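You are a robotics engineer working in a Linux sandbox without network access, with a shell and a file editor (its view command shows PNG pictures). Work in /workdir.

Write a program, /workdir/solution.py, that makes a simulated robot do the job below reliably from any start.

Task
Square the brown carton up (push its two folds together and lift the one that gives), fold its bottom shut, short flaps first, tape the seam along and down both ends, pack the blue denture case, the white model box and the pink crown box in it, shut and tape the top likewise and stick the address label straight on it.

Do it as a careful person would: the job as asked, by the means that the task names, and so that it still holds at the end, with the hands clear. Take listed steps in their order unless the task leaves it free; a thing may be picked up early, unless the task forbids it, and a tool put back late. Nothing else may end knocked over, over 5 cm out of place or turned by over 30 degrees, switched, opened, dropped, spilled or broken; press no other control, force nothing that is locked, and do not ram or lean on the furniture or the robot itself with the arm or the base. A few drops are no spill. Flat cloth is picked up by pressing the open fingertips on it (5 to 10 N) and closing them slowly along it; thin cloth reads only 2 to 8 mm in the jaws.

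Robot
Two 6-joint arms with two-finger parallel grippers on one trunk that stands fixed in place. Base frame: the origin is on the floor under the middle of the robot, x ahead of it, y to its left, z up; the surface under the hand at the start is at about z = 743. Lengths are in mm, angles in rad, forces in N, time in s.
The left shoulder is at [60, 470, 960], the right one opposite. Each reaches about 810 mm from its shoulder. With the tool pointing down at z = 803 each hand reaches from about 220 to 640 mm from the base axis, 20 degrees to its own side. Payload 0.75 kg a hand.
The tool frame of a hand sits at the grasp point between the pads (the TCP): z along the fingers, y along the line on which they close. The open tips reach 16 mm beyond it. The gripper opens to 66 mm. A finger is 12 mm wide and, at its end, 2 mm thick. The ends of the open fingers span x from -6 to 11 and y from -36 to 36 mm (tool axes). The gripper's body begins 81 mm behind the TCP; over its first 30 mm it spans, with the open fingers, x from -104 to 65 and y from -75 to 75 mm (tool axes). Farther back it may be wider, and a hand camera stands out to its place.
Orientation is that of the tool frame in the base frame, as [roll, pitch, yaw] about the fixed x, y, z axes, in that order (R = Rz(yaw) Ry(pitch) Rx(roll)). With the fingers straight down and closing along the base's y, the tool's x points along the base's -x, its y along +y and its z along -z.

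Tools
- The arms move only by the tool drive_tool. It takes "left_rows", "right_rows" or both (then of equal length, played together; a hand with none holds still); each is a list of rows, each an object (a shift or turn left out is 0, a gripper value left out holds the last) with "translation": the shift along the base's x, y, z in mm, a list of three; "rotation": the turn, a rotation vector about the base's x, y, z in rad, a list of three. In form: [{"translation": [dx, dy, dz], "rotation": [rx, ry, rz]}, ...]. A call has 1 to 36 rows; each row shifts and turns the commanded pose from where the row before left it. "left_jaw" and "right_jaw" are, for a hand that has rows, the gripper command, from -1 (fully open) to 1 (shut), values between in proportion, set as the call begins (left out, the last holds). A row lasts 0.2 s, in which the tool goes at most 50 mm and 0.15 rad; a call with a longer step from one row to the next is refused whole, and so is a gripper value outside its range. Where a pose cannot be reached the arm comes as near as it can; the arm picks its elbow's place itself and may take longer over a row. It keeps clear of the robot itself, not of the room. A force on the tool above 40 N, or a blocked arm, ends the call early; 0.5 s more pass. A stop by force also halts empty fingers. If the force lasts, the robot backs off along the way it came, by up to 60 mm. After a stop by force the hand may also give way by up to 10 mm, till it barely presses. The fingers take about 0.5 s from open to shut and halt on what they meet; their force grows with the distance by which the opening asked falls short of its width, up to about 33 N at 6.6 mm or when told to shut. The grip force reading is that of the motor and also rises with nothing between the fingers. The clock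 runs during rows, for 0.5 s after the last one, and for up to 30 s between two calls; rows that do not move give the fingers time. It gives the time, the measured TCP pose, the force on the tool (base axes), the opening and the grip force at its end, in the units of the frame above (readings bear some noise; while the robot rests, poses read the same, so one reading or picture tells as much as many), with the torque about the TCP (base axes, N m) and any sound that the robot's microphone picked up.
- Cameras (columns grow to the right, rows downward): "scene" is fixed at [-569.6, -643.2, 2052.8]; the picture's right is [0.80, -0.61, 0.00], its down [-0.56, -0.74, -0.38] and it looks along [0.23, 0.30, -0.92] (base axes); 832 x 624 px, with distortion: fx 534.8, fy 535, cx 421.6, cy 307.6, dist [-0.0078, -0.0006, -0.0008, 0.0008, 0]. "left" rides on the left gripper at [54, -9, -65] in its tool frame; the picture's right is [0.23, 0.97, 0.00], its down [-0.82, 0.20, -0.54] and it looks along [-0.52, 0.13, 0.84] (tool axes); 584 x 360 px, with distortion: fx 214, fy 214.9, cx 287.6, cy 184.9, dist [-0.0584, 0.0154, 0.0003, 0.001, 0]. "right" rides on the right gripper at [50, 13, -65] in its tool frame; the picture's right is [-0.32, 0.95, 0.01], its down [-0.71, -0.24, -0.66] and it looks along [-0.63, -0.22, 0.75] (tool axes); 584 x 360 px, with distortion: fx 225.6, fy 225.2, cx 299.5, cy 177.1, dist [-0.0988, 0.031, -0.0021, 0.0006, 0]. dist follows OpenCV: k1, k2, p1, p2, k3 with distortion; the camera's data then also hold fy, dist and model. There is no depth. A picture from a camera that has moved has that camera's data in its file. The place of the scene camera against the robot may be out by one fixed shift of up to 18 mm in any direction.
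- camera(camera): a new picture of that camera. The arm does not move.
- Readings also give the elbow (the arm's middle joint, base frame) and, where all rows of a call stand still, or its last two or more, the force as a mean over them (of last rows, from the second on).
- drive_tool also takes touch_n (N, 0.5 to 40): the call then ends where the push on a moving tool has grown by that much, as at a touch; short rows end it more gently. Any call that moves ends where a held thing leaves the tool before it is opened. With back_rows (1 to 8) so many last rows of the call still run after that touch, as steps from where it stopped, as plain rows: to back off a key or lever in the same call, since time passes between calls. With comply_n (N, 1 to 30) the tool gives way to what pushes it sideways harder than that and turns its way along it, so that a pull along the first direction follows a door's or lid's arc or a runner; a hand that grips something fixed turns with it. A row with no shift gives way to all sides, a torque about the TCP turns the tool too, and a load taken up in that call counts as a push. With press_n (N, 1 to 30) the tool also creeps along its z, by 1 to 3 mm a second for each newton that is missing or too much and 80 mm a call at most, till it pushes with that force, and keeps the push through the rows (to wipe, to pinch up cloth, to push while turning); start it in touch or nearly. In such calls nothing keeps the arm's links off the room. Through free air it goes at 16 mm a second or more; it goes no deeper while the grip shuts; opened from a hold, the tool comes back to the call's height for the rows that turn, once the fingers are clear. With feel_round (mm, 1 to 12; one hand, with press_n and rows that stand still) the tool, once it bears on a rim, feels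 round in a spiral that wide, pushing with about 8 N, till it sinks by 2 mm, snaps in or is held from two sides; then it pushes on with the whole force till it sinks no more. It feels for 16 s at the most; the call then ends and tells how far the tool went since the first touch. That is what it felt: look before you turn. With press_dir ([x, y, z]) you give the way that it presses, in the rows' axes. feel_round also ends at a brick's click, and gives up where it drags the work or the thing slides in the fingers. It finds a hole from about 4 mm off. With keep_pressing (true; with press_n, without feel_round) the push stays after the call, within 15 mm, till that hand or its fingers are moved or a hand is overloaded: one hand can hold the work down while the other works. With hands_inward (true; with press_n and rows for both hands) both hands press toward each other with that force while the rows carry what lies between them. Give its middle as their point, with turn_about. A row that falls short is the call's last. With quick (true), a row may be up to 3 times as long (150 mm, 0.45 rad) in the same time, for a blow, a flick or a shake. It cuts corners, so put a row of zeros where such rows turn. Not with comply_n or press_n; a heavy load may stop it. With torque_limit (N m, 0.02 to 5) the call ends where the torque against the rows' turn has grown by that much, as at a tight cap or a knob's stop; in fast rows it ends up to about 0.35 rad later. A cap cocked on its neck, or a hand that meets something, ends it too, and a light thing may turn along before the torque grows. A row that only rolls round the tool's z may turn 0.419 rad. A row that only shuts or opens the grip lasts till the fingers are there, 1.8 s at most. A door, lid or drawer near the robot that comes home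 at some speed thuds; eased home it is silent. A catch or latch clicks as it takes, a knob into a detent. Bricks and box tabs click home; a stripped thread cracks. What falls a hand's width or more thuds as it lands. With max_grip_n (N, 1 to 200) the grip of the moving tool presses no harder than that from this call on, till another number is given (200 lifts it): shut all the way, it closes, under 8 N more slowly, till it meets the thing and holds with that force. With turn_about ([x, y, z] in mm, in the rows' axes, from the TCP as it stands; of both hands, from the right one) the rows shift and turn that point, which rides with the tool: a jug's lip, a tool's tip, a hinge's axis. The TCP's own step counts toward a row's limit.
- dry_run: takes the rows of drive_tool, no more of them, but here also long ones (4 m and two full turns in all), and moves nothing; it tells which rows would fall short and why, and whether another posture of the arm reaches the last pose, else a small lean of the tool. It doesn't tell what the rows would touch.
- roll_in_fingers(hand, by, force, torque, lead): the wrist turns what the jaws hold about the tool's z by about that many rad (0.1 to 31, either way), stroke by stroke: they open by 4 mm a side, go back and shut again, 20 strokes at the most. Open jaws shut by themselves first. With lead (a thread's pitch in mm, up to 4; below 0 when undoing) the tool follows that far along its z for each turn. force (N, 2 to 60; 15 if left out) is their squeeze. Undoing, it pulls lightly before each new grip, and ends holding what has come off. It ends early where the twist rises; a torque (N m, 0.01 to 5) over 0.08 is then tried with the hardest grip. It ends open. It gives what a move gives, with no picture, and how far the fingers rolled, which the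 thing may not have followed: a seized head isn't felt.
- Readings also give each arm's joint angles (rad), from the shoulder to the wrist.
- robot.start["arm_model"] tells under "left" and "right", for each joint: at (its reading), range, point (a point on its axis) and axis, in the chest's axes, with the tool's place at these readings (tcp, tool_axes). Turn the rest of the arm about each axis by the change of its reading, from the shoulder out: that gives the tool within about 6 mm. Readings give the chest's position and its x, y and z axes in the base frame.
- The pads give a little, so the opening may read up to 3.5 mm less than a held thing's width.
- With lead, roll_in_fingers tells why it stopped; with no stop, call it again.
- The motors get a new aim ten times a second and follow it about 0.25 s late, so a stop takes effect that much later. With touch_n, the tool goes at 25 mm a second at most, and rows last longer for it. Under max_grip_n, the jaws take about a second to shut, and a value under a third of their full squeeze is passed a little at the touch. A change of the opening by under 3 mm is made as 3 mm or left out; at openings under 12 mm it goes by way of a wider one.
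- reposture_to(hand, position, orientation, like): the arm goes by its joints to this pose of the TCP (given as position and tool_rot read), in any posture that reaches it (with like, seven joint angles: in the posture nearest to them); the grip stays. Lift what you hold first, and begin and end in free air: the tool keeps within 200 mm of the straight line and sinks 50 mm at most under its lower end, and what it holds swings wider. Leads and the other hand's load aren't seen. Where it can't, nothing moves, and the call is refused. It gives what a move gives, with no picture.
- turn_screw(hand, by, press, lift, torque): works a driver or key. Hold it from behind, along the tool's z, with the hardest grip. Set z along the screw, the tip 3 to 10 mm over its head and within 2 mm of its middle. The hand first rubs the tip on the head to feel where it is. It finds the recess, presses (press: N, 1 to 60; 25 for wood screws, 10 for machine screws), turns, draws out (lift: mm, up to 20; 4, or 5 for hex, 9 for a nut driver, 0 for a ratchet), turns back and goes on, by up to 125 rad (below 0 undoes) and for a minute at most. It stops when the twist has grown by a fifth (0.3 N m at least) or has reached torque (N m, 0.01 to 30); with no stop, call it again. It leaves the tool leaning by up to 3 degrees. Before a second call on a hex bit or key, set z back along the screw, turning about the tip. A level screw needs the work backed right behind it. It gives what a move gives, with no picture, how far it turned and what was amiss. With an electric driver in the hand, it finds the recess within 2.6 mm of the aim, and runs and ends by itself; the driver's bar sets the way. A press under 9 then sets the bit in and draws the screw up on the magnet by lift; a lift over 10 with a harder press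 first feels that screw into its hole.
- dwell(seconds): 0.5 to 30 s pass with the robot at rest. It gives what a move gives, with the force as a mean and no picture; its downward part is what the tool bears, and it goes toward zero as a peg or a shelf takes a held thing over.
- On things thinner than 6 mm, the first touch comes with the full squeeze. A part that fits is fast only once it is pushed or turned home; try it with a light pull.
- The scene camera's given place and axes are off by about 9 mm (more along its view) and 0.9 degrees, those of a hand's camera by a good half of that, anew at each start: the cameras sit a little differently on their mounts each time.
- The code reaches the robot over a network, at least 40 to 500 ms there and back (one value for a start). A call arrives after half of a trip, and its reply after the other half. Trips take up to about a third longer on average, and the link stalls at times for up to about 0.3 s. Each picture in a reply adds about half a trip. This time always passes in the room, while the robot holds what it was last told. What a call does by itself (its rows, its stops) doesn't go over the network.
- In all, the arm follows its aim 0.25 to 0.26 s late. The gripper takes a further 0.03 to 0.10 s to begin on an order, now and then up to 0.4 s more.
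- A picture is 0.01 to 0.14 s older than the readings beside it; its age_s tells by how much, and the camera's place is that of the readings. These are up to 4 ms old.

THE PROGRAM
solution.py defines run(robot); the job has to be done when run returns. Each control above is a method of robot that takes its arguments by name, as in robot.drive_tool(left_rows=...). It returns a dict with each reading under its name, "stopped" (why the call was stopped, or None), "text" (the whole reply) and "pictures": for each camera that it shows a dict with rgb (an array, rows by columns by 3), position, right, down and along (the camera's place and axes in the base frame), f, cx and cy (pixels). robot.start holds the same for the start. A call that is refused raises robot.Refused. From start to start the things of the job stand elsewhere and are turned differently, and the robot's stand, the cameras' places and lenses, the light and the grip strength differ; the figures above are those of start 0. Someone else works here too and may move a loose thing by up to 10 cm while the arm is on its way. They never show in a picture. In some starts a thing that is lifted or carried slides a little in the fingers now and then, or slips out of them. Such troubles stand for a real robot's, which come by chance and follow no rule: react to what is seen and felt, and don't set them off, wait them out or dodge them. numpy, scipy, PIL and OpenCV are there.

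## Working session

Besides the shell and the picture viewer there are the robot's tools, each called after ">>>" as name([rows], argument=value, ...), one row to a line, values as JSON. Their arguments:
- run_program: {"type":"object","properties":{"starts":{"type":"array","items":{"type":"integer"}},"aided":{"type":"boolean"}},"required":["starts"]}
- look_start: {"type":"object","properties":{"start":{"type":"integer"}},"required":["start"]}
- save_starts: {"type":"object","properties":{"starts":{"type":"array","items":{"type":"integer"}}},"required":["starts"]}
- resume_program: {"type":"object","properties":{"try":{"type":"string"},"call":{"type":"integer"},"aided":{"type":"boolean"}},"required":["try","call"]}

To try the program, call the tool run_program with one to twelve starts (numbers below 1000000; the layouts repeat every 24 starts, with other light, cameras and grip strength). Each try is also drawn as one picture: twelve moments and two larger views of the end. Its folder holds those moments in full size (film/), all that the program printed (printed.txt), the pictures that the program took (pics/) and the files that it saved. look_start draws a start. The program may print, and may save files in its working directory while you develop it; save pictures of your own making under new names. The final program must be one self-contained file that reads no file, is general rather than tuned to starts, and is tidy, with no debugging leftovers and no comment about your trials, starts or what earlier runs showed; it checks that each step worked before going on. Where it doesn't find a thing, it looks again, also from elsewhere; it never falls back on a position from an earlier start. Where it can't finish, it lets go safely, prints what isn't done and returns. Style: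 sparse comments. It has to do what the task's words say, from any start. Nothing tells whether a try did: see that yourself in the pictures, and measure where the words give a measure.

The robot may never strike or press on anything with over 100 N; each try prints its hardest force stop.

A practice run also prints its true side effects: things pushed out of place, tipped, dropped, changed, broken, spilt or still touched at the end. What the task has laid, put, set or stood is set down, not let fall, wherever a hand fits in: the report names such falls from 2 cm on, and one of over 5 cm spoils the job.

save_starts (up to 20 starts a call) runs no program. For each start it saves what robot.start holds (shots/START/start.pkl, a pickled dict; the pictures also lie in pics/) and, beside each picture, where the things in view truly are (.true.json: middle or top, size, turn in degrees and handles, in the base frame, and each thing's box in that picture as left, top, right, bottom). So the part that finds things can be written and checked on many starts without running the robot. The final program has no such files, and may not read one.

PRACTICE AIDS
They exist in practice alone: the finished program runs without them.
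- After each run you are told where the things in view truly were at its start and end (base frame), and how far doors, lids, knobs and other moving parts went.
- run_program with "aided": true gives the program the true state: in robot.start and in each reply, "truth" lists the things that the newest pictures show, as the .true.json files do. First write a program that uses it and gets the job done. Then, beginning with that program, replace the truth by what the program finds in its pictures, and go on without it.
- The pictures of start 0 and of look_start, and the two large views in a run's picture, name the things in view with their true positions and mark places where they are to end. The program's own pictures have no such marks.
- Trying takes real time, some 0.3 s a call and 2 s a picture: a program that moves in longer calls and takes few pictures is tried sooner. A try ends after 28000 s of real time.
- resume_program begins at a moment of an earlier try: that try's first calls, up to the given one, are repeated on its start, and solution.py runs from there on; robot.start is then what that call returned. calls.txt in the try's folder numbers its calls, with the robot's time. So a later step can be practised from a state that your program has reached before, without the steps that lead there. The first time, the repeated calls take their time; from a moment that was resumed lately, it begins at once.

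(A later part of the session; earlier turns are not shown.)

```bash
cd /workdir && wc -l src/*.py && cat src/a_geom.py src/b_arm.py src/c_view.py
```

```text
  185 src/a_geom.py
  330 src/b_arm.py
   99 src/base0.py
  176 src/c_view.py
  128 src/d_fit.py
  172 src/e_things.py
  149 src/f_bench.py
  126 src/g_square.py
  149 src/h_fold.py
  221 src/i_tape.py
   18 src/y_job.py
   79 src/z_dev.py
 1832 total
"""Sets up a flat carton, tapes its bottom, packs three things, tapes its top and labels it."""
import itertools
from functools import cached_property

import cv2
import numpy as np
from scipy import ndimage, sparse
from scipy.sparse.csgraph import connected_components, shortest_path
from scipy.spatial import ConvexHull
from scipy.spatial.distance import cdist
from scipy.spatial.transform import Rotation

rad, deg, norm = np.radians, np.degrees, np.linalg.norm


class Failed(Exception):
    """A step did not work out."""


# ---------------------------------------------------------------- geometry

def vec(*v):
    return np.array(v, float)


EX, EY, UP = np.eye(3)
NONE = np.zeros(3)
CORNERS = vec(*itertools.product((-1, 1), repeat=3))


def unit(v):
    v = np.asarray(v, float)
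    return v / np.maximum(norm(v, axis=-1, keepdims=True), 1e-12)


def sind(a):
    return np.sin(rad(a))


def cosd(a):
    return np.cos(rad(a))


def wrap(a, period=2 * np.pi):
    return (a + period / 2) % period - period / 2


def rx(degrees):
    c, s = cosd(degrees), sind(degrees)
    return np.array([[1, 0, 0], [0, c, -s], [0, s, c]])


def ry(degrees):
    c, s = cosd(degrees), sind(degrees)
    return np.array([[c, 0, s], [0, 1, 0], [-s, 0, c]])


def rz(degrees):
    c, s = cosd(degrees), sind(degrees)
    return np.array([[c, -s, 0], [s, c, 0], [0, 0, 1]])


def turn(v):
    return cv2.Rodrigues(np.asarray(v, float))[0]


def turn_of(R):
    return Rotation.from_matrix(R).as_rotvec()


def heading(v):
    return deg(np.arctan2(v[1], v[0]))


class Pose:
    def __init__(self, p=NONE, R=None):
        self.p = np.array(p, float)
        self.R = np.eye(3) if R is None else R

    def __matmul__(self, other):
        if isinstance(other, Pose):
            return Pose(self.p + self.R @ other.p, self.R @ other.R)
        if isinstance(other, Block):
            return type(other)(self @ other.pose, other.size)
        return np.asarray(other, float) @ self.R.T + self.p

    def inv(self):
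        return Pose(-self.R.T @ self.p, self.R.T)

    def shifted(self, d):
        return Pose(self.p + d, self.R)

    def raised(self, d):
        return self.shifted(UP * d)

    def ahead(self, d):
        return self.shifted(self.R[:, 2] * d)

    def toward(self, other, t):
        return Pose(self.p + t * (other.p - self.p), turn(t * turn_of(other.R @ self.R.T)) @ self.R)

    def angle_to(self, other):
        return np.arccos(np.clip(((self.R * other.R).sum() - 1) / 2, -1, 1))

    def steps_to(self, other, step, spin):
        return int(max(norm(other.p - self.p) / step, self.angle_to(other) / spin)) + 1

    @property
    def yaw(self):
        return heading(self.R[:, 0])


class Block:
    def __init__(self, pose, size):
        self.pose, self.size = pose, np.array(size, float)

    @property
    def corners(self):
        return self.pose @ (CORNERS * self.size / 2)

    def distance(self, points):
        d = abs((points - self.pose.p) @ self.pose.R) - self.size / 2
        return norm(np.maximum(d, 0), axis=-1) + np.minimum(d.max(-1), 0)

    def edges(self, step):
        """Samples of the edges: place (in half sizes), direction, and the normal where it is only an outline."""
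        return np.array([(np.roll((t, a, b), axis), np.roll(EX, axis), NONE)
                         for axis, length in enumerate(self.size) for a in (-1, 1) for b in (-1, 1)
                         for t in np.linspace(-1, 1, int(length / step) + 2)[1:-1]]).reshape(-1, 3, 3)

    def crossings(self, eye, rays):
        return (vec(-1, 1)[:, None, None] * (self.size / 2 - 0.2) - eye) / (rays + 1e-9)

    def hides(self, eye, points):
        t = self.crossings((eye - self.pose.p) @ self.pose.R, (points - eye) @ self.pose.R)
        return np.maximum(t.min(0).max(-1), 0) < np.minimum(t.max(0).min(-1), 1)


class Drum(Block):
    def edges(self, step):
        rims = [(R[:, 0] + UP * end, R[:, 1], NONE) for R in map(rz, range(0, 360, 12)) for end in (-1, 1)]
        return np.array(rims + [(R[:, 0] + UP * t, UP, R[:, 0]) for R in map(rz, range(0, 360, 15))
                                for t in np.linspace(-0.8, 0.8, 6)])

    def crossings(self, eye, rays):
        a, b = (rays[:, :2] ** 2).sum(1) + 1e-9, rays[:, :2] @ eye[:2]
        root = np.sqrt(np.maximum(b * b - a * (eye[:2] @ eye[:2] - (0.49 * self.size[0]) ** 2), 0))
        return np.stack([np.array([-b - root, root - b]) / a, super().crossings(eye, rays)[..., 2]], -1)


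def span(low, high):
    return Block(Pose((vec(*low) + high) / 2), vec(*high) - low)


def clearance(balls, things):
    """The least gap between each set of balls (rows of x, y, z, radius) and blocks or other balls."""
    balls = np.asarray(balls)
    flat = balls.reshape(-1, 4)
    gaps = [t.distance(flat[:, :3]) if isinstance(t, Block) else (cdist(flat[:, :3], t[:, :3]) - t[:, 3]).min(1, initial=999)
            for t in things]
    return (np.min(gaps, axis=0) - flat[:, 3]).reshape(balls.shape[:-1]).min(-1)


def carried(pose, balls):
    return np.column_stack([pose @ balls[:, :3], balls[:, 3]])


def filled(poses, step=60, spin=0.35):
    """The poses with further ones between them."""
    out = poses[:1]
    for a, b in zip(poses, poses[1:]):
        n = a.steps_to(b, step, spin)
        out += [a.toward(b, i / n) for i in range(1, n)] + [b]
    return out


def pointing(tilt, bearing=0, roll=0):
    """A tool that points down, tilted toward a bearing, with its camera on the lower side unless rolled."""
    return rz(bearing) @ ry(180 - tilt) @ rz(roll)


def tip_at(point, R, across=2.5):
    return Pose(np.asarray(point, float) - R @ vec(across, 0, 16), R)


# ---------------------------------------------------------------- arms

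UPPER, FORE, HAND, KINK = 305.85, 300.0, 199.7, 0.196
Q_MIN = vec(-3.05, -1.81, 0.25, -3.05, -1.83, -3.05)
Q_MAX = vec(3.05, 1.22, 3.0, 3.05, 2.19, 3.05)
FRICTION = rad([0.2, 0.65, 0.48, 0.15, 0.12, 0.3])
STIFFNESS = vec(55, 265, 227, 100, 150, 15) * 1000
SHOULDER, OPEN = vec(60, 470, 960), 66.0
CAMERA = vec(52, 0, -65)
FINGER = vec((2, 2, 11, 5), (1, 4, 0, 8), (-1, 7, -15, 12), (-12, 11, -35, 13), (6, 11, -35, 13), (-20, 13, -55, 14),
             (8, 13, -55, 14))
PALM = vec(*[(-7, y, -86, 21) for y in range(-56, 57, 28)], (0, 0, -115, 26), (0, 0, -148, 42), (0, 0, -200, 33),
           (52, 0, -78, 18), (-88, 0, -113, 28), (-50, 0, -118, 14))
NO_LOAD = np.zeros((0, 4))


class Arm:
    """One arm. Poses and joints are true ones: the readings plus the calibrated joint offsets."""

    def __init__(self, name, reading):
        self.name = name
        self.side = 1 if name == 'left' else -1
        self.shoulder = SHOULDER * (1, self.side, 1)
        self.signs = vec(-self.side, 1, 1, -self.side, 1, -self.side)
        self.offset, self.seat, self.eye = np.zeros(6), NONE, Pose()
        self.gap, self.load, self.weight = OPEN, NO_LOAD, 0
        self.read(reading)
        self.restart()
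        self.aim = self.fk(self.q - self.sag(self.q))

    def adjust(self, offset, seat, eye):
        shift = seat - self.seat
        self.shoulder, self.raw, self.aim = self.shoulder + shift, self.raw.shifted(shift), self.aim.shifted(shift)
        self.goal_q = self.goal_q + offset - self.offset
        self.offset, self.seat, self.eye = offset, seat, eye

    def chain(self, q):
        a = deg(q)
        base = rz(a[0])
        elbow = self.shoulder + base @ vec(np.sin(q[1] + KINK), 0, np.cos(q[1] + KINK)) * UPPER
        fore = base @ ry(a[1] + a[2]) @ rz(a[3])
        wrist = elbow + fore[:, 2] * FORE
        R = fore @ ry(a[4]) @ rz(a[5])
        points = np.array([self.shoulder, self.shoulder, elbow, wrist, wrist, wrist])
        hinges = np.array([UP, base[:, 1], base[:, 1], fore[:, 2], fore[:, 1], R[:, 2]])
        return Pose(wrist + R[:, 2] * HAND, R), points, hinges

    def fk(self, q):
        return self.chain(q)[0]

    def ik(self, pose, near=None):
        w = pose.p - pose.R[:, 2] * HAND - self.shoulder
        c = (w @ w - UPPER ** 2 - FORE ** 2) / (2 * UPPER * FORE)
        bend = np.arccos(min(max(c, -1), 1)) - max(c - 1, 0)
        lean = np.arctan2(np.hypot(w[0], w[1]), w[2]) - np.arctan2(FORE * np.sin(bend), UPPER + FORE * np.cos(bend))
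        waist = np.arctan2(w[1], w[0])
        M = (rz(deg(waist)) @ ry(deg(lean + bend))).T @ pose.R
        both = [vec(waist, lean - KINK, bend + KINK, np.arctan2(s * M[1, 2], s * M[0, 2]),
                    s * np.arccos(min(max(M[2, 2], -1), 1)), np.arctan2(s * M[2, 1], -s * M[2, 0])) for s in (1, -1)]
        if near is None:
            return both
        return min((near + wrap(q - near) for q in both), key=lambda q: norm(q - near))

    def room(self, q):
        """The least distance of a joint from its limit, or of the hand from the forearm."""
        folded = max(1.85 - abs(q[4]), np.cos(q[5]) * np.sign(q[4]) + 0.5)
        return min(((q - self.offset - Q_MIN) * (1, 1, 0.3, 1, 1, 1)).min(), (Q_MAX - q + self.offset).min(), folded)

    def balls(self, q, gap=None):
        pose, points, _ = self.chain(q)
        finger = FINGER + vec(0, (max(self.gap, self.width) if gap is None else gap) / 2, 0, 0)
        upper = points[1] + np.arange(4)[:, None] / 4 * (points[2] - points[1])
        fore = points[2] + np.arange(8)[:, None] / 7 * (points[3] - points[2])
        return np.vstack([carried(pose, np.vstack([finger, finger * vec(1, -1, 1, 1), PALM, self.load])),
                          np.column_stack([np.vstack([upper, fore]), np.full(12, 33)])])

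    def plan(self, poses, things=(), gap=None):
        """The better way through the poses: its margin (mm) to things, limits and wrist flips, and its postures."""
        poses = filled(poses)
        allowed = [2.5 * a.angle_to(b) + norm(b.p - a.p) / 150 for a, b in zip(poses, poses[1:])]
        found = []
        for q in self.ik(poses[0]):
            track = [q]
            for pose in poses[1:]:
                track.append(self.ik(pose, track[-1]))
            flip = (abs(np.diff(track, axis=0))[:, 3] - allowed).max(initial=0)
            margin = min(100 * min(map(self.room, track)), 40 - 60 * flip)
            found.append((min(margin, 25) - norm(q - self.goal_q), margin, track))
        _, margin, track = max(found, key=lambda f: f[0])
        if margin <= 0:
            return margin - 100, track
        if things:
            margin = min(margin, clearance([self.balls(q, gap) for q in track], things).min())
        return margin, track

    def sag(self, q):
        pose, points, hinges = self.chain(q)
        hand = pose.R[:, 2] - 0.12 * pose.R[:, 0]
        fore = hand + hinges[3]
        levers = np.array([hand, fore + 2.4 * unit(points[2] - points[1]), fore, hand, hand, hand])
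        return rad(vec(0, 0.42, 0.42, 0.47, 0.2, 0.6)) * (np.cross(UP, levers) * hinges).sum(1)

    def give(self, q, force):
        pose, points, hinges = self.chain(q)
        return np.cross(hinges, pose.p - points) @ force / STIFFNESS

    def spring(self, q, force):
        return self.fk(q + self.give(q, force)).p - self.fk(q).p

    def read(self, reading):
        get = lambda key: np.array(reading[f'{self.name}_{key}'], float)
        self.raw = Pose(get('position') + self.seat, Rotation.from_euler('xyz', get('tool_rot')).as_matrix())
        self.raw_q = np.delete(get('joint angles'), 2) * self.signs
        self.force, self.width = get('wrist_force'), float(get('grip_width'))

    @property
    def q(self):
        return self.raw_q + self.offset

    @property
    def pose(self):
        return self.fk(self.q) @ self.fk(self.raw_q).inv() @ self.raw

    @property
    def goal(self):
        return self.fk(self.goal_q)

    @property
    def lag(self):
        return self.goal.p - self.pose.p

    def restart(self):
        self.aim, self.goal_q = self.raw, self.q
        self.way, self.trim, self.push = np.zeros(6), np.zeros(6), NONE

    def want(self, q, push):
        """The command that brings the joints to q, with allowance for sag, friction and the wanted push."""
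        step = q - self.goal_q
        self.way = np.clip(self.way + (step + self.give(q, push - self.push)) / rad(0.15), -1, 1)
        self.trim *= np.exp(-norm(step[:3]) / 0.6)
        self.goal_q, self.push = q, push
        extra = self.way * FRICTION + self.trim + self.give(q, push + UP * self.weight) - self.sag(q)
        return np.clip(q - self.offset + extra, Q_MIN - 0.02, Q_MAX + 0.02)

    def row(self, q, push):
        aim = self.fk(self.want(q, push))
        shift, spin = aim.p - self.aim.p, turn_of(aim.R @ self.aim.R.T)
        part = min(1, 49.5 / max(norm(shift), 1e-9), 0.148 / max(norm(spin), 1e-9))
        self.aim = self.aim.toward(aim, part)
        return {'translation': (shift * part).tolist(), 'rotation': (spin * part).tolist()}

    def correct(self):
        miss = self.goal_q - self.q
        far = abs(miss) > rad(vec(0.07, 0.07, 0.1, 0.15, 0.15, 0.4))
        way = np.where(far, np.sign(miss), self.way)
        self.trim += np.where(far, np.clip(miss, -0.05, 0.05), 0) - 0.15 * (way - self.way) * FRICTION
        self.way = way


def between(a, b, fine=1.0):
    """Postures from a (left out) to b, a row apart."""
    d = abs(b - a)
    rows = int(fine * max(d @ vec(600, 600, 450, 150, 200, 0) / 55, d.sum() / 0.2, d.max() / 0.12)) + 1
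    return list(np.linspace(a, b, rows + 1)[1:])


class Rig:
    """Moves the two arms and keeps them clear of the known things."""

    def __init__(self, robot):
        self.robot = robot
        self.left, self.right = self.arms = [Arm(name, robot.start) for name in ('left', 'right')]
        self.stopped, self.heard = None, ''
        self.things = {'stand': [span((-200, -600, 0), (155, 600, 833))]}

    def other(self, arm):
        return self.right if arm is self.left else self.left

    def around(self, *but):
        return [thing for name, things in self.things.items() if name not in but for thing in things]

    def play(self, tracks, pushes=None, gaps=None, hold=0, **options):
        """Runs the arms along lists of postures. Tells whether they got through."""
        pushes, gaps = pushes or {}, gaps or {}
        arms = [a for a in self.arms if a in tracks or a in gaps or a in pushes]
        rows = max([len(t) for t in tracks.values()] + [1]) + hold
        for arm, gap in gaps.items():
            arm.gap = gap
            options[arm.name + '_jaw'] = float(np.clip(1 - 2 * gap / OPEN, -1, 1))
        before = {a: a.push for a in arms}
        for first in range(0, rows, 36):
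            for arm in arms:
                track = tracks.get(arm) or [arm.goal_q]
                change = pushes.get(arm, before[arm]) - before[arm]
                options[arm.name + '_rows'] = [
< truncated lines 395-428 >
...(arm).q)]
        ends = [arm.goal_q, goal]
        at_ends = clearance([arm.balls(q) for q in ends], things)

        def free(qs):
            need = np.minimum((at_ends - 3 + 40 * cdist(qs, ends)).min(1), 18)
            return (clearance([arm.balls(q) for q in qs], things) > need).all() and min(map(arm.room, qs)) > -0.1

        if free(between(*ends, 2)):
            return ends
        random = np.random.default_rng(0)
        nodes = [arm.ik(arm.fk(q).ahead(-back).raised(up), q)
                 for q in ends for back, up in ((0, 70), (0, 160), (70, 0), (70, 90))]
        nodes += [q - vec(0, up, 0, 0, 0, 0) for q in ends + [sum(ends) / 2] for up in (0.15, 0.4)]
        for spread in (0, 0.25, 0.6):
            nodes += [q + spread * (random.normal(size=6) - vec(0, 1, 0, 0, 0, 0)) for q in np.linspace(*ends, 25) if spread]
            usable = ends + [q for q in nodes if free([q])]
            cost, sound = cdist(usable, usable, w=vec(4, 4, 3, 1, 1, 0.5)) + 0.2, set()
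            while (before := shortest_path(cost, indices=0, return_predecessors=True)[1])[1] >= 0:
                chain = [1]
                while chain[0]:
                    chain.insert(0, before[chain[0]])
                for i, j in zip(chain, chain[1:]):
                    if (i, j) not in sound and not free(between(usable[i], usable[j], 2)):
                        cost[i, j] = cost[j, i] = np.inf
                        break
                    sound.add((i, j))
                else:
                    return [usable[i] for i in chain]
        raise Failed(f'no free way for the {arm.name} arm')

    def hop(self, arm, q, splits=3):
        """Takes the arm by its joints through postures with a straight wrist."""
        start = arm.goal_q
        want = arm.want(q, NONE)
        aim = arm.fk(want)
        try:
            reply = self.robot.reposture_to(hand=arm.name, position=aim.p.tolist(),
                                            orientation=Rotation.from_matrix(aim.R).as_euler('xyz').tolist(),
                                            like=np.insert(want * arm.signs, 2, 0).tolist())
        except self.robot.Refused:
            arm.goal_q = start
            if not splits:
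                return self.play({arm: between(start, q)})
            return self.hop(arm, (start + q) / 2, splits - 1) and self.hop(arm, q, splits - 1)
        arm.aim = aim
        return self.note(reply, [arm])

    def go(self, arm, goal, gap=None):
        """Takes an arm through free air to a posture."""
        gaps = {} if gap in (None, arm.gap) else {arm: gap}
        arm.gap = gaps.get(arm, arm.gap)
        for _ in range(3):
            chain = self.route(arm, goal)
            track = chain[:1] + [q for a, b in zip(chain, chain[1:]) for q in between(a, b)]
            for straight, group in itertools.groupby(zip(track, track[1:]), lambda s: min(abs(s[0][4]), abs(s[1][4])) < 0.2):
                part = [b for _, b in group]
                if straight:
                    stops = [q for q in part[:-1] if any(np.allclose(q, c) for c in chain)] + part[-1:]
                    through = (not gaps or self.jaws(gaps)) and all(self.hop(arm, q) for q in stops)
                else:
                    through = self.play({arm: part}, pushes={arm: NONE}, gaps=gaps, hold=3 * (bool(gaps) and len(part) < 4))
                gaps = {}
                if not through:
                    break
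            if norm(arm.pose.p - arm.fk(goal).p) < 25 and abs(arm.q - goal).max() < 0.8 and not self.stopped:
                return
        raise Failed(f'the {arm.name} arm was held up on its way')

    def reach(self, ways, gap=None):
        """Takes each arm to the first of its poses, in a posture that suits the others."""
        plans = {arm: arm.plan(poses) for arm, poses in ways.items()}
        for arm, (_, track) in plans.items():
            if min(map(arm.room, track)) < -0.03:
                raise Failed(f'the work is out of reach of the {arm.name} arm')
        for arm, (_, track) in plans.items():
            self.go(arm, track[0], gap)

    def lift(self, height, *arms):
        """Raises the hands, and draws them back where they would get out of reach."""
        ways = {}
        for arm in arms or self.arms:
            options = [arm.goal.shifted(height * (UP + k * unit(arm.shoulder - arm.goal.p) * (1, 1, 0))) for k in (0, 0.3, 0.6)]
            ways[arm] = max(options, key=lambda pose: min(arm.room(arm.ik(pose, arm.goal_q)), 0.03))
        return self.move(ways, 20, pushes=dict.fromkeys(ways, NONE))

    def settle(self, *arms, within=1.2, tries=3):
        for _ in range(tries):
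            off = [a for a in arms if norm(a.lag) > within or a.pose.angle_to(a.goal) > 0.01 * within]
            if not off:
                break
            for arm in off:
                arm.correct()
            self.play({a: [a.goal_q] for a in off})

    def jaws(self, gaps, hold=3, **options):
        return self.play({}, gaps=gaps, hold=hold, **options)

    def press(self, pushes, hold=2):
        return self.play({}, pushes=pushes, hold=hold)


# ---------------------------------------------------------------- cameras

HUES = {'blue': (212, 18, 0.3), 'green': (158, 22, 0.25), 'pink': (335, 22, 0.18), 'red': (0, 17, 0.42), 'brown': (34, 15, 0.27)}


class View:
    """An undistorted picture from a hand's camera, with the parts that the robot covers masked."""

    def __init__(self, rig, arm, picture):
        self.arm, self.q = arm, arm.raw_q
        R = Rotation.from_matrix(np.column_stack([picture[k] for k in ('right', 'down', 'along')])).as_matrix()
        self.mount = arm.fk(self.q).inv() @ Pose(picture['position'], R)
        self.focus, self.centre = vec(picture['f'], picture.get('fy', picture['f'])), vec(picture['cx'], picture['cy'])
        K = np.vstack([np.column_stack([np.diag(self.focus), self.centre]), UP])
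        rgb = np.asarray(picture['rgb'], np.uint8)
        self.size = rgb.shape[1::-1]
        grid = cv2.initUndistortRectifyMap(K, vec(*picture.get('dist', np.zeros(5))), None, K, self.size, cv2.CV_32FC2)[0]
        self.rgb = cv2.remap(rgb, grid, None, cv2.INTER_CUBIC, borderMode=cv2.BORDER_REPLICATE)
        self.place()
        self.clear = np.zeros(rgb.shape[:2], np.uint8)
        self.clear[3:-3, 3:-3] = 1
        tip, root = (vec(*itertools.product(*ranges)) for ranges in (((-8, 13), (-2, 5), (18,)), ((-38, 25), (-2, 27), (-50,))))
        for side in (-1, 1):
            finger = (np.linspace(tip, root, 12).reshape(-1, 3) + EY * arm.width / 2) * vec(1, side, 1)
            pixels, depth = self.project(arm.pose @ finger)
            cv2.fillConvexPoly(self.clear, cv2.convexHull(pixels[depth > 8].astype(np.int32)), 0)
        balls = rig.other(arm).balls(rig.other(arm).q)
        balls = np.delete(balls, np.arange(len(rig.other(arm).load)) + 2 * len(FINGER) + len(PALM), 0)
        for pixel, depth, radius in zip(*self.project(balls[:, :3]), balls[:, 3]):
            if depth > radius + 20:
                cv2.circle(self.clear, tuple(map(int, pixel)), int(1.25 * radius * self.focus[0] / depth), 0, -1)

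    def place(self):
        self.pose = self.arm.fk(self.q + self.arm.offset) @ self.mount @ self.arm.eye

    def project(self, points):
        c = (points - self.pose.p) @ self.pose.R
        return c[..., :2] / np.maximum(c[..., 2:], 1e-2) * self.focus + self.centre, c[..., 2]

    def pick(self, image, points):
        """The image's values at the points, and which of them are in sight."""
        pixels = self.project(points)[0].astype(np.float32)
        shape, pixels = pixels.shape[:-1], pixels.reshape(len(pixels), -1, 2)
        return (cv2.remap(image, pixels, None, cv2.INTER_LINEAR).reshape(shape + image.shape[2:]),
                cv2.remap(self.clear, pixels, None, cv2.INTER_NEAREST).reshape(shape) > 0)

    @cached_property
    def tone(self):
        """Brightness and two colour differences, all logarithmic."""
        r, g, b = cv2.split(np.log(cv2.GaussianBlur(self.rgb.astype(np.float32), None, 0.6) + 12))
        return np.dstack([(r + g + b) / 3, 2 * (r - g), 1.5 * (g - b)])

    def mask(self, colour):
        hue, saturation, value = cv2.split(cv2.cvtColor((self.rgb / self.arm.white).astype(np.float32), cv2.COLOR_RGB2HSV))
        if colour == 'white':
            return (saturation < np.where(hue > 150, 0.2, 0.12)) & (value > 0.6)
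        middle, spread, least = HUES[colour]
        return (abs(wrap(hue - middle, 360)) < spread) & (saturation > least) & (value > 0.25)

    @cached_property
    def lines(self):
        """For twelve directions, at half size: how much an edge across that direction stands out nearby."""
        slope = slopes(cv2.GaussianBlur(self.tone, None, 0.8))
        floor = 2 * np.median(np.sqrt(slope[0] + slope[2]))
        maps = [cv2.dilate(ridges(slope, 15 * k, floor) * self.clear, np.ones((3, 3))) for k in range(12)]
        maps = np.array([cv2.pyrDown(m) for m in maps])
        return (maps - maps.mean(0)).astype(np.float16)


def slopes(image):
    u, v = np.gradient(image, axis=(1, 0))
    return (u * u).sum(-1), (u * v).sum(-1), (v * v).sum(-1)


def ridges(slope, angle, floor):
    c, s = float(cosd(angle)), float(sind(angle))
    across = c * c * slope[0] + 2 * c * s * slope[1] + s * s * slope[2]
    ridge = np.maximum(np.sqrt(abs(across)) - 1.7 * np.sqrt(abs(slope[0] + slope[2] - across)), 0)
    return ridge / (ridge + floor + 1e-4)


def tie_points(views):
    """Points that three or more views share, and rows of view, point and normalised picture position."""
    sift, found = cv2.SIFT_create(900, contrastThreshold=0.012, enable_precise_upscale=True), []
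    for view in views:
        keys, marks = sift.detectAndCompute(cv2.cvtColor(view.rgb, cv2.COLOR_RGB2GRAY), cv2.erode(view.clear, np.ones((9, 9))))
        marks = np.zeros((0, 128)) if marks is None else np.sqrt(marks / marks.sum(1, keepdims=True))
        uv = (np.reshape([k.pt for k in keys], (-1, 2)) - view.centre) / view.focus
        found.append((uv, marks, unit(np.column_stack([uv, np.ones(len(uv))])) @ view.pose.R.T))
    uv, marks, rays = zip(*found)
    first, links = np.cumsum([0] + [len(u) for u in uv]), [np.zeros((0, 2), int)]
    for i, j in itertools.combinations([i for i in range(len(views)) if len(uv[i]) > 15], 2):
        normals = unit(np.cross(rays[i], views[i].pose.p - views[j].pose.p))
        alike = marks[i] @ marks[j].T * (abs(normals @ rays[j].T) < 0.15)
        mate = alike.argmax(1)
        second, best = np.sqrt(np.maximum(2 - 2 * np.partition(alike, -2)[:, -2:], 0)).T
        own = np.flatnonzero((best < 0.78 * second) & (best < 0.5) & (alike.argmax(0)[mate] == np.arange(len(mate))))
        if len(own) >= 14:
            agree = cv2.findEssentialMat(uv[i][own], uv[j][mate[own]], np.eye(3), cv2.RANSAC, 0.999, 1 / 220)[1]
            if agree is not None and agree.sum() >= 13:
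                links.append(np.column_stack([own + first[i], mate[own] + first[j]])[agree.ravel() > 0])
    links, uv, rays = np.vstack(links), np.vstack(uv), np.vstack(rays)
    group = connected_components(sparse.coo_matrix((np.ones(len(links)), links.T), (len(uv),) * 2), directed=False)[1]
    camera = np.repeat(np.arange(len(views)), np.diff(first))
    origins = np.array([v.pose.p for v in views])[camera]
    points, seen = [], []
    for label in np.flatnonzero(np.bincount(group) >= 3):
        own = np.flatnonzero(group == label)
        across = np.eye(3) - rays[own, :, None] * rays[own, None]
        point = np.linalg.lstsq(across.sum(0), np.einsum('nij,nj->i', across, origins[own]), rcond=None)[0]
        sight = point - origins[own]
        if len(set(camera[own])) >= 0.8 * len(own) and (unit(sight) * rays[own]).sum(1).min() > np.cos(0.14) \
                and 100 < norm(sight, axis=1).min() < 1000:
            seen += [(camera[i], len(points), *uv[i]) for i in own]
            points.append(point)
    return np.reshape(points, (-1, 3)), np.reshape(seen, (-1, 4))


def calibrate(arms, views):
    """Finds the joint offsets and the seats of arms and cameras by bundle adjustment. Returns the points that fit well."""
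    points, seen = tie_points(views)
    if len(points) < 40:
        raise Failed('the pictures share too little to calibrate the arms')
    camera, point = seen[:, :2].T.astype(int)
    spread = np.concatenate([rad([0.7, 0.4, 0.4, 1.8, 1.3, 2.4]), [3] * 6, rad([0.3] * 3)])

    def cameras(x):
        for arm, v in zip(arms, x.reshape(2, -1) * spread):
            arm.adjust(v[:6], v[6:9], Pose(v[9:12], turn(v[12:])))
        for view in views:
            view.place()
        return np.array([v.pose.p for v in views]), np.array([v.pose.R for v in views])

    def blocks(values, columns, count):
        shape = (values.shape[1] * len(values), values.shape[2] * count)
        return sparse.bsr_matrix((values, columns, np.arange(len(values) + 1)), shape=shape).tocsr()

    x = np.zeros(2 * len(spread))
    for k in range(18):
        moved = [cameras(x + d) for d in np.eye(len(x)) * 1e-3]
        C, R = cameras(x)
        D = np.array([np.hstack([c - C, turn_of(r @ R.transpose(0, 2, 1))]).ravel() for c, r in moved]).T * 1e3
        sight = points[point] - C[camera]
        local = np.einsum('nij,ni->nj', R[camera], sight)
        uv = local[:, :2] / local[:, 2:]
        miss = (uv - seen[:, 2:]) * 220
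        weight = 1 / np.hypot(max(0.5, 12 * 0.65 ** k), norm(miss, axis=1))
        P = np.concatenate([np.tile(np.eye(2), (len(uv), 1, 1)), -uv[:, :, None]], 2)
        P = P * (220 * weight / local[:, 2])[:, None, None] @ R[camera].transpose(0, 2, 1)
        Jc = blocks(np.concatenate([-P, np.cross(P, sight[:, None])], 2), camera, len(views))
        Jp = blocks(P, point, len(points))
        V = np.tile(np.eye(3) * 1e-4, (len(points), 1, 1))
        np.add.at(V, point, P.transpose(0, 2, 1) @ P)
        doubt = np.linalg.inv(V)
        V, W, r = blocks(doubt, np.arange(len(points)), len(points)), Jc.T @ Jp, (miss * weight[:, None]).ravel()
        H = D.T @ (Jc.T @ Jc - W @ V @ W.T).toarray() @ D + np.eye(len(x))
        step = -np.linalg.solve(H, D.T @ (Jc.T @ r - W @ (V @ (Jp.T @ r))) + x)
        x += step
        points -= (V @ (Jp.T @ r + W.T @ (D @ step))).reshape(-1, 3)
    cameras(x)
    return points[(np.bincount(point, norm(miss, axis=1) < 1) >= 3) & (np.trace(doubt, axis1=1, axis2=2) < 60)]


def balance(arm, views):
    """Takes the brightest of the nearly grey things in an arm's views for white."""
    pixels = np.vstack([view.rgb[::3, ::3].reshape(-1, 3) for view in views if view.arm is arm])
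    pixels = pixels[pixels.max(1) < 250]
    arm.white = np.median(pixels[pixels.min(1) >= np.percentile(pixels.min(1), 98.5)], axis=0)


def looking(target, bearing, slope, distance, roll=0):
    """A tool pose whose camera sees the target past the fingers."""
    R = pointing(90 - slope, bearing, roll)
    return Pose(target - R[:, 2] * distance, R @ ry(18)) @ Pose(-CAMERA)
```

```bash
cd /workdir && cat src/d_fit.py src/e_things.py
```

```text
# ---------------------------------------------------------------- fitting blocks to pictures

class Outline:
    """The edges of shape(x), a list of blocks. The parameters x begin with a position and a yaw."""

    def __init__(self, shape, x, views, screens=(), step=8):
        self.shape, self.views, self.screens = shape, views, list(screens)
        self.samples = [block.edges(step) for block in shape(x)]

    def points(self, blocks):
        return np.vstack([b.pose @ (s[:, 0] * b.size / 2) for b, s in zip(blocks, self.samples)])

    def seen(self, x):
        """For each view: the numbers, places, pixels and normals of the samples in sight."""
        blocks = self.shape(x)
        points = self.points(blocks)
        along, facing = np.vstack([s[:, 1:] @ b.pose.R.T for b, s in zip(blocks, self.samples)]).transpose(1, 0, 2)
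        for view in self.views:
            rays = unit(points - view.pose.p)
            own = np.flatnonzero(view.pick(view.clear, points)[1] & (abs((rays * facing).sum(1)) < 0.13)
                                 & (abs((rays * along).sum(1)) < 0.96))
            for block in blocks + self.screens:
                own = own[~block.hides(view.pose.p, points[own])]
            if len(own) > 5:
                pixels = view.project(points[own])[0]
                yield view, own, points[own], pixels, unit(view.project(points[own] + along[own])[0] - pixels)[:, ::-1] * (1, -1)

    @staticmethod
    def support(view, pixels, normals):
        column, row = np.moveaxis(np.clip(pixels / 2 + 0.5, 0, np.array(view.lines.shape[:0:-1]) - 1).astype(int), -1, 0)
        return view.lines[np.rint(heading(normals.T) / 15).astype(int) % 12, row, column].sum(-1, dtype=float) - 0.06 * len(normals)

    def score(self, x):
        return sum(self.support(view, pixels, normals) for view, _, _, pixels, normals in self.seen(x))

    def sweep(self, x, reach, turns, keep=3):
        """The best few of all shifts within reach at each of the turns."""
        shifts = grid((-reach, -reach), (reach + 1, reach + 1), 4, 0)
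        scores = np.zeros((len(turns),) + shifts.shape[:2])
        for score, yaw in zip(scores, turns):
            for view, _, points, _, normals in self.seen(changed(x, 3, x[3] + yaw)):
                score += self.support(view, view.project(points[::2] + shifts[:, :, None])[0], normals[::2])
        peaks = sorted(np.argwhere(scores == ndimage.maximum_filter(scores, 5)), key=lambda p: -scores[tuple(p)])
        return [np.concatenate([x[:3] + shifts[i, j], [x[3] + turns[k]], x[4:]]) for k, i, j in peaks[:keep]]

    def best(self, x, options):
        """The best of many options that are seen much like x."""
        points = np.array([self.points(self.shape(option)) for option in options])
        return options[np.argmax(sum(self.support(view, view.project(points[:, own])[0], normals)
                                     for view, own, _, _, normals in self.seen(x)))]

    def scan(self, x, index, values):
        return max((changed(x, index, v) for v in values), key=self.score)

    def refine(self, x, spread, widths=(3, 2, 1.5, 1, 1, 0.8)):
        """Draws the edges to those in the pictures. Returns x and the share of the samples that lie on one."""
        start, spread, share = x, np.array(spread, float), 0
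        free = np.flatnonzero(spread)
        offsets = np.arange(-7, 7.1, 0.5)
        for width in widths:
            nearby = np.array([self.points(self.shape(changed(x, i, x[i] + 0.1))) for i in free])
            H, g, hits = np.diag(spread[free] ** -2.0), (start - x)[free] / spread[free] ** 2, [[False]]
            for view, own, _, pixels, normals in self.seen(x):
                across = pixels[:, None] + offsets[:, None] * normals[:, None]
                profile = sum(cv2.remap(view.tone, (across + t * normals[:, None, ::-1] * (1, -1)).astype(np.float32),
                                        None, cv2.INTER_LINEAR) for t in (-1.5, 0, 1.5)) / 3
                slope = norm(profile[:, 2:] - profile[:, :-2], axis=-1)
                before, here, after = slope[:, :-2], slope[:, 1:-1], slope[:, 2:]
                place = offsets[2:-2] + 0.25 * (after - before) / np.maximum(2 * here - before - after, 1e-6)
                clearness = (here >= np.maximum(before, after)) * here ** 2 / (here ** 2 + 0.03 ** 2)
                weight = clearness * np.exp(-0.5 * (place / width) ** 2)
                weight /= weight.sum(1, keepdims=True) + 0.3
                J = ((view.project(nearby[:, own])[0] - pixels) * normals).sum(-1) * 10
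                H += J * weight.sum(1) @ J.T / width ** 2
                g += J @ (weight * place).sum(1) / width ** 2
                hits.append(((clearness > 0.4) & (abs(place) < 1)).any(1))
            x, share = changed(x, free, x[free] + np.linalg.solve(H, g)), np.concatenate(hits).mean()
        return x, share


def changed(x, index, value):
    x = np.array(x, float)
    x[index] = value
    return x


def grid(low, high, cell, z):
    return np.stack(np.meshgrid(np.arange(low[0], high[0], cell), np.arange(low[1], high[1], cell), [float(z)]), -1)[:, :, 0]


def vote(views, points, colour):
    """The share of the views in which each point has the colour."""
    values, seen = zip(*(view.pick(view.mask(colour).astype(np.float32), points) for view in views))
    return (np.array(values) * seen).sum(0) / (np.sum(seen, 0) + 0.03 * len(views))


def match(points, marks, yaws):
    """Where on a level grid a pattern fits best. Its marks are lines, each with a map that is high along them."""
    cell, best = points[0, 1, 0] - points[0, 0, 0], (-1, None)
    for yaw in yaws:
        score = 1
        for lines, layer in marks:
            dots = np.vstack([np.linspace(a, b, int(norm(vec(*a) - b)) + 1) for a, b in lines]) @ rz(yaw)[:2, :2].T / cell
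            half = int(abs(dots).max()) + 1.5
            kernel = np.histogram2d(dots[:, 1], dots[:, 0], np.arange(-half, half + 1))[0] / len(dots)
            layer = (layer(yaw) if callable(layer) else layer).astype(np.float32)
            score = score * cv2.filter2D(layer, -1, kernel, borderType=cv2.BORDER_CONSTANT)
        if score.max() > best[0]:
            best = score.max(), Pose(points.reshape(-1, 3)[score.argmax()], rz(yaw))
    return best[1], abs(best[0]) ** (1 / len(marks))


def loop(corners):
    return list(zip(corners, np.roll(corners, 1, 0)))


def oblong(length, width, y=0):
    return loop(vec((1, 1), (1, -1), (-1, -1), (-1, 1)) * (length / 2, width / 2) + (0, y))


def circle(radius):
    return loop([rz(a)[:2, 0] * radius for a in range(0, 360, 30)])


def rim_points(half_length, half_width):
    return np.vstack([np.linspace((*a, 0), (*b, 0), 9)[1:] for a, b in oblong(2 * half_length, 2 * half_width)])


# ---------------------------------------------------------------- the things

BENCH = 743
LENGTH, WIDTH, HEIGHT, FLAP, BOARD = 200, 140, 91, 71, 4
SIDES = LEFT, RIGHT, NEAR, FAR = range(4)


def frame(x):
    return Pose(x[:3], rz(x[3]))


class Carton:
    """Its x holds the point of the table under its middle, its yaw, its skew and the angles of the four flaps
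    that are up or, while it lies, toward the robot. Its length runs from the left arm to the right one."""
    name = 'carton'

    def __init__(self):
        self.x, self.lying, self.lower = None, True, 0

    def middle(self, x):
        if self.lying:
            return frame(x) @ Pose(UP * (WIDTH / 2 * cosd(x[4]) + BOARD), rx(90))
        return frame(x).raised(HEIGHT / 2 + (BOARD / 2 if self.lower else FLAP))

    @property
    def rim(self):
        return self.middle(self.x).raised(HEIGHT / 2)

    @property
    def flaps(self):
        return self.x[5:]

    def blocks(self, x):
        across, pose, blocks = rz(-x[4]) @ EY * WIDTH / 2, self.middle(x), []
        for side, wall in enumerate((Pose(-EX * LENGTH / 2, rz(180 - x[4])), Pose(EX * LENGTH / 2, rz(-x[4])),
                                     Pose(-across, rz(-90)), Pose(across, rz(90)))):
            wall = pose @ wall @ Pose(EX * BOARD / 2)
            length, top = (WIDTH, HEIGHT / 2 - 3.5) if side < NEAR else (LENGTH, HEIGHT / 2)
            blocks.append(Block(wall, (BOARD, length, 2 * top)))
            for end, angle in ((1, x[5 + side]), (-1, self.lower)):
                hinge = wall @ Pose(UP * end * top, ry(-end * angle))
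                blocks.append(Block(hinge.ahead(end * FLAP / 2), (BOARD, length - 6, FLAP)))
        return blocks

    def find(self, views, area, floor):
        if self.x is None or self.x[4] > 85:
            return self.find_flat(views, area, floor)
        outline, found = Outline(self.blocks, self.x, views, step=12), []
        for x in outline.sweep(self.x, 44, range(-15, 16, 3)):
            lean = vec(*rz(x[3])[:, 0] * -self.lying * WIDTH / 2 * sind(1), 0, 1, 0, 0, 0, 0)
            x = max((x + k * lean for k in range(-20, 21, 2)), key=outline.score)
            for side in () if self.lying else SIDES:
                angles = [a for a in range(-12, 91, 3) if side >= NEAR or abs(a - x[5 + side]) < 36]
                x = outline.scan(x, 5 + side, angles)
            found.append(outline.refine(x, (8, 8, 0.3, 4, 4) + (0 if self.lying else 6,) * 4))
        return max(found, key=lambda f: outline.score(f[0]))

    def find_flat(self, views, area, floor):
        creases = [((-170, y), (170, y)) for y in (-115, -44, 44, 115)]
        folds = [((x, -115), (x, 115)) for x in (-170, 170)] + [((x, 45 * s), (x, 115 * s)) for x in (-34, -26) for s in (-1, 1)]
        found = []
        for z in (-2, 8, 18) if self.x is None else (9,):
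            points = grid(*area, 4, floor + z)
            tones, seen = zip(*(view.pick(view.tone, points) for view in views))
            seen = ndimage.binary_erosion(seen, np.ones((1, 3, 3)))[..., None]
            u, v = ((g * seen).sum(0) / (seen.sum(0) + 0.1 * len(views)) for g in np.gradient(tones, axis=(2, 1)))
            slope = [(a * b).sum(-1).astype(np.float32) for a, b in ((u, u), (u, v), (v, v))]
            found.append(match(points, [(folds, lambda yaw: ridges(slope, yaw, 0.02)),
                                        (creases, lambda yaw: ridges(slope, yaw + 90, 0.02))], range(-170, 10, 2)))
        pose, _ = max(found, key=lambda f: f[1])
        x = vec(*pose.raised(-10).p, pose.yaw, 88, 0, 0, 0, 0)
        return Outline(self.blocks, x, views, step=16).refine(x, (9, 9, 9 if self.x is None else 0.3, 3))


class Box:
    """One of the things to pack. Its x holds the middle of its bottom, its yaw and its size."""

    def __init__(self, name, size, colour, patch_colour, patch):
        self.name, self.size, self.colour, self.patch_colour, self.patch = name, vec(*size), colour, patch_colour, patch
        self.x = None

    def blocks(self, x):
        length, width, y = self.patch * x[[4, 5, 5]]
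        return [Block(frame(x).raised(x[6] / 2), x[4:7]), Block(frame(x) @ Pose((0, y, x[6])), (length, width, 0))]

    def find(self, views, area, floor):
        points, (length, width, y) = grid(*area, 2.5, floor + self.size[2]), self.patch * self.size[[0, 1, 1]]
        body = vote(views, points, self.colour)
        pose, score = match(points, [(oblong(0.8 * length, 0.6 * width, y), vote(views, points, self.patch_colour)),
                                     (oblong(0.85 * self.size[0], 0.75 * self.size[1] - y, -y / 2), body),
                                     (oblong(*self.size[:2] + 20), 1 - body)], range(0, 360 if y else 180, 6))
        x = vec(*pose.p[:2], floor, pose.yaw, *self.size)
        outline = Outline(self.blocks, x, nearest(views, pose.p), step=5)
        x, share = outline.refine(outline.sweep(x, 4, range(-12, 13, 4))[0], (5, 5, 0.3, 6, 3, 2, 2), (2, 1.5, 1, 0.8, 0.8))
        return x, min(score, share)


class Label:
    """The label on its feeder; its x axis leads from the free end to the feeder."""
    name = 'address label'
    x = None

    @staticmethod
    def blocks(x):
        return [Block(frame(x), (114, 76, 0)), Block(frame(x) @ Pose(-3 * EX), (20, 62, 0))]

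    @property
    def feeder(self):
        return Block(frame(self.x) @ Pose((32, 0, -38)), (110, 120, 74))

    def find(self, views, area, floor):
        points = grid(*area, 3, floor + 75)
        white = vote(views, points, 'white')
        pose, score = match(points, [(oblong(12, 54), vote(views, points, 'red')), (oblong(104, 68), white),
                                     (oblong(134, 96), 1 - white)], range(-90, 90, 4))
        x = vec(*pose.p, pose.yaw)
        x, share = Outline(self.blocks, x, nearest(views, pose.p)).refine(x, (5, 5, 3, 4))
        return x, min(score, share)


class Gun:
    """The tape gun. Its origin is the middle of the roller, x leads from the handle to it and z out of the hub."""
    name = 'tape gun'
    hub = vec(-106, 60, 1)
    parts = (Drum(Pose(hub), (110, 110, 50)), Drum(Pose(hub), (76, 76, 50.2)), Drum(Pose(), (23, 23, 52)),
             Block(Pose((-233, 36, 0)), (126, 21, 29)))
    x = None

    def pose(self, x):
        return frame(x) @ Pose(-self.hub)

    def blocks(self, x):
        return [self.pose(x) @ part for part in self.parts]

    def find(self, views, area, floor):
        points = grid(*area, 4, floor + 54)
        red = vote(views, points, 'red')
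        pose, score = match(points, [(circle(28), red), (circle(47), vote(views, points, 'brown')), (circle(66), 1 - red),
                                     ([((-180, -24), (-75, -24))], vote(views, points - 18 * UP, 'red'))], range(0, 360, 4))
        x = vec(*pose.p[:2], floor + 29, pose.yaw)
        outline = Outline(self.blocks, x, nearest(views, pose.p))
        x, share = outline.refine(outline.sweep(x, 8, range(-12, 13, 2))[0], (5, 5, 2, 4))
        return x, min(score, share)


class HeldGun(Gun):
    """Its x holds how far the gun has slipped in the fingers, and its swing, pry and twist between them."""
    bulk = vec((0, 0, 14, 15), (0, 0, -14, 15), (-35, 18, 0, 30), (-180, 36, 0, 18),
               *[(30 * cosd(a) - 107, 30 * sind(a) + 60, 0, 29) for a in range(0, 360, 60)])

    def __init__(self, arm):
        self.arm, self.x = arm, vec(-3, 1, 4, 138, 0, 0)

    @staticmethod
    def grip(x):
        return Pose(x[:3] + vec(-236, 36, -4), rx(x[5]) @ rz(-x[4]) @ pointing(x[3])).ahead(-13)

    def find(self, views):
        hand = self.arm.pose
        shape = lambda x: [pose @ part for pose in [hand @ self.grip(x).inv()] for part in self.parts]
        outline = Outline(shape, self.x, views)
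        x = self.x
        for slips, swings in (((0,), np.arange(106, 165, 1.5) - x[3]), (range(-18, 25, 6), np.arange(-6, 7, 1.5))):
            x = outline.best(x, [vec(x[0] + slip, 1, 4, x[3] + swing, pry, 0)
                                 for slip in slips for swing in swings for pry in np.arange(-8, 11, 1.5)])
        return outline.refine(x, (6, 2, 4, 3, 3, 3))


def nearest(views, point, count=8):
    return sorted((v for v in views if v.pick(v.clear, point[None])[1][0]), key=lambda v: norm(v.pose.p - point))[:count]
```

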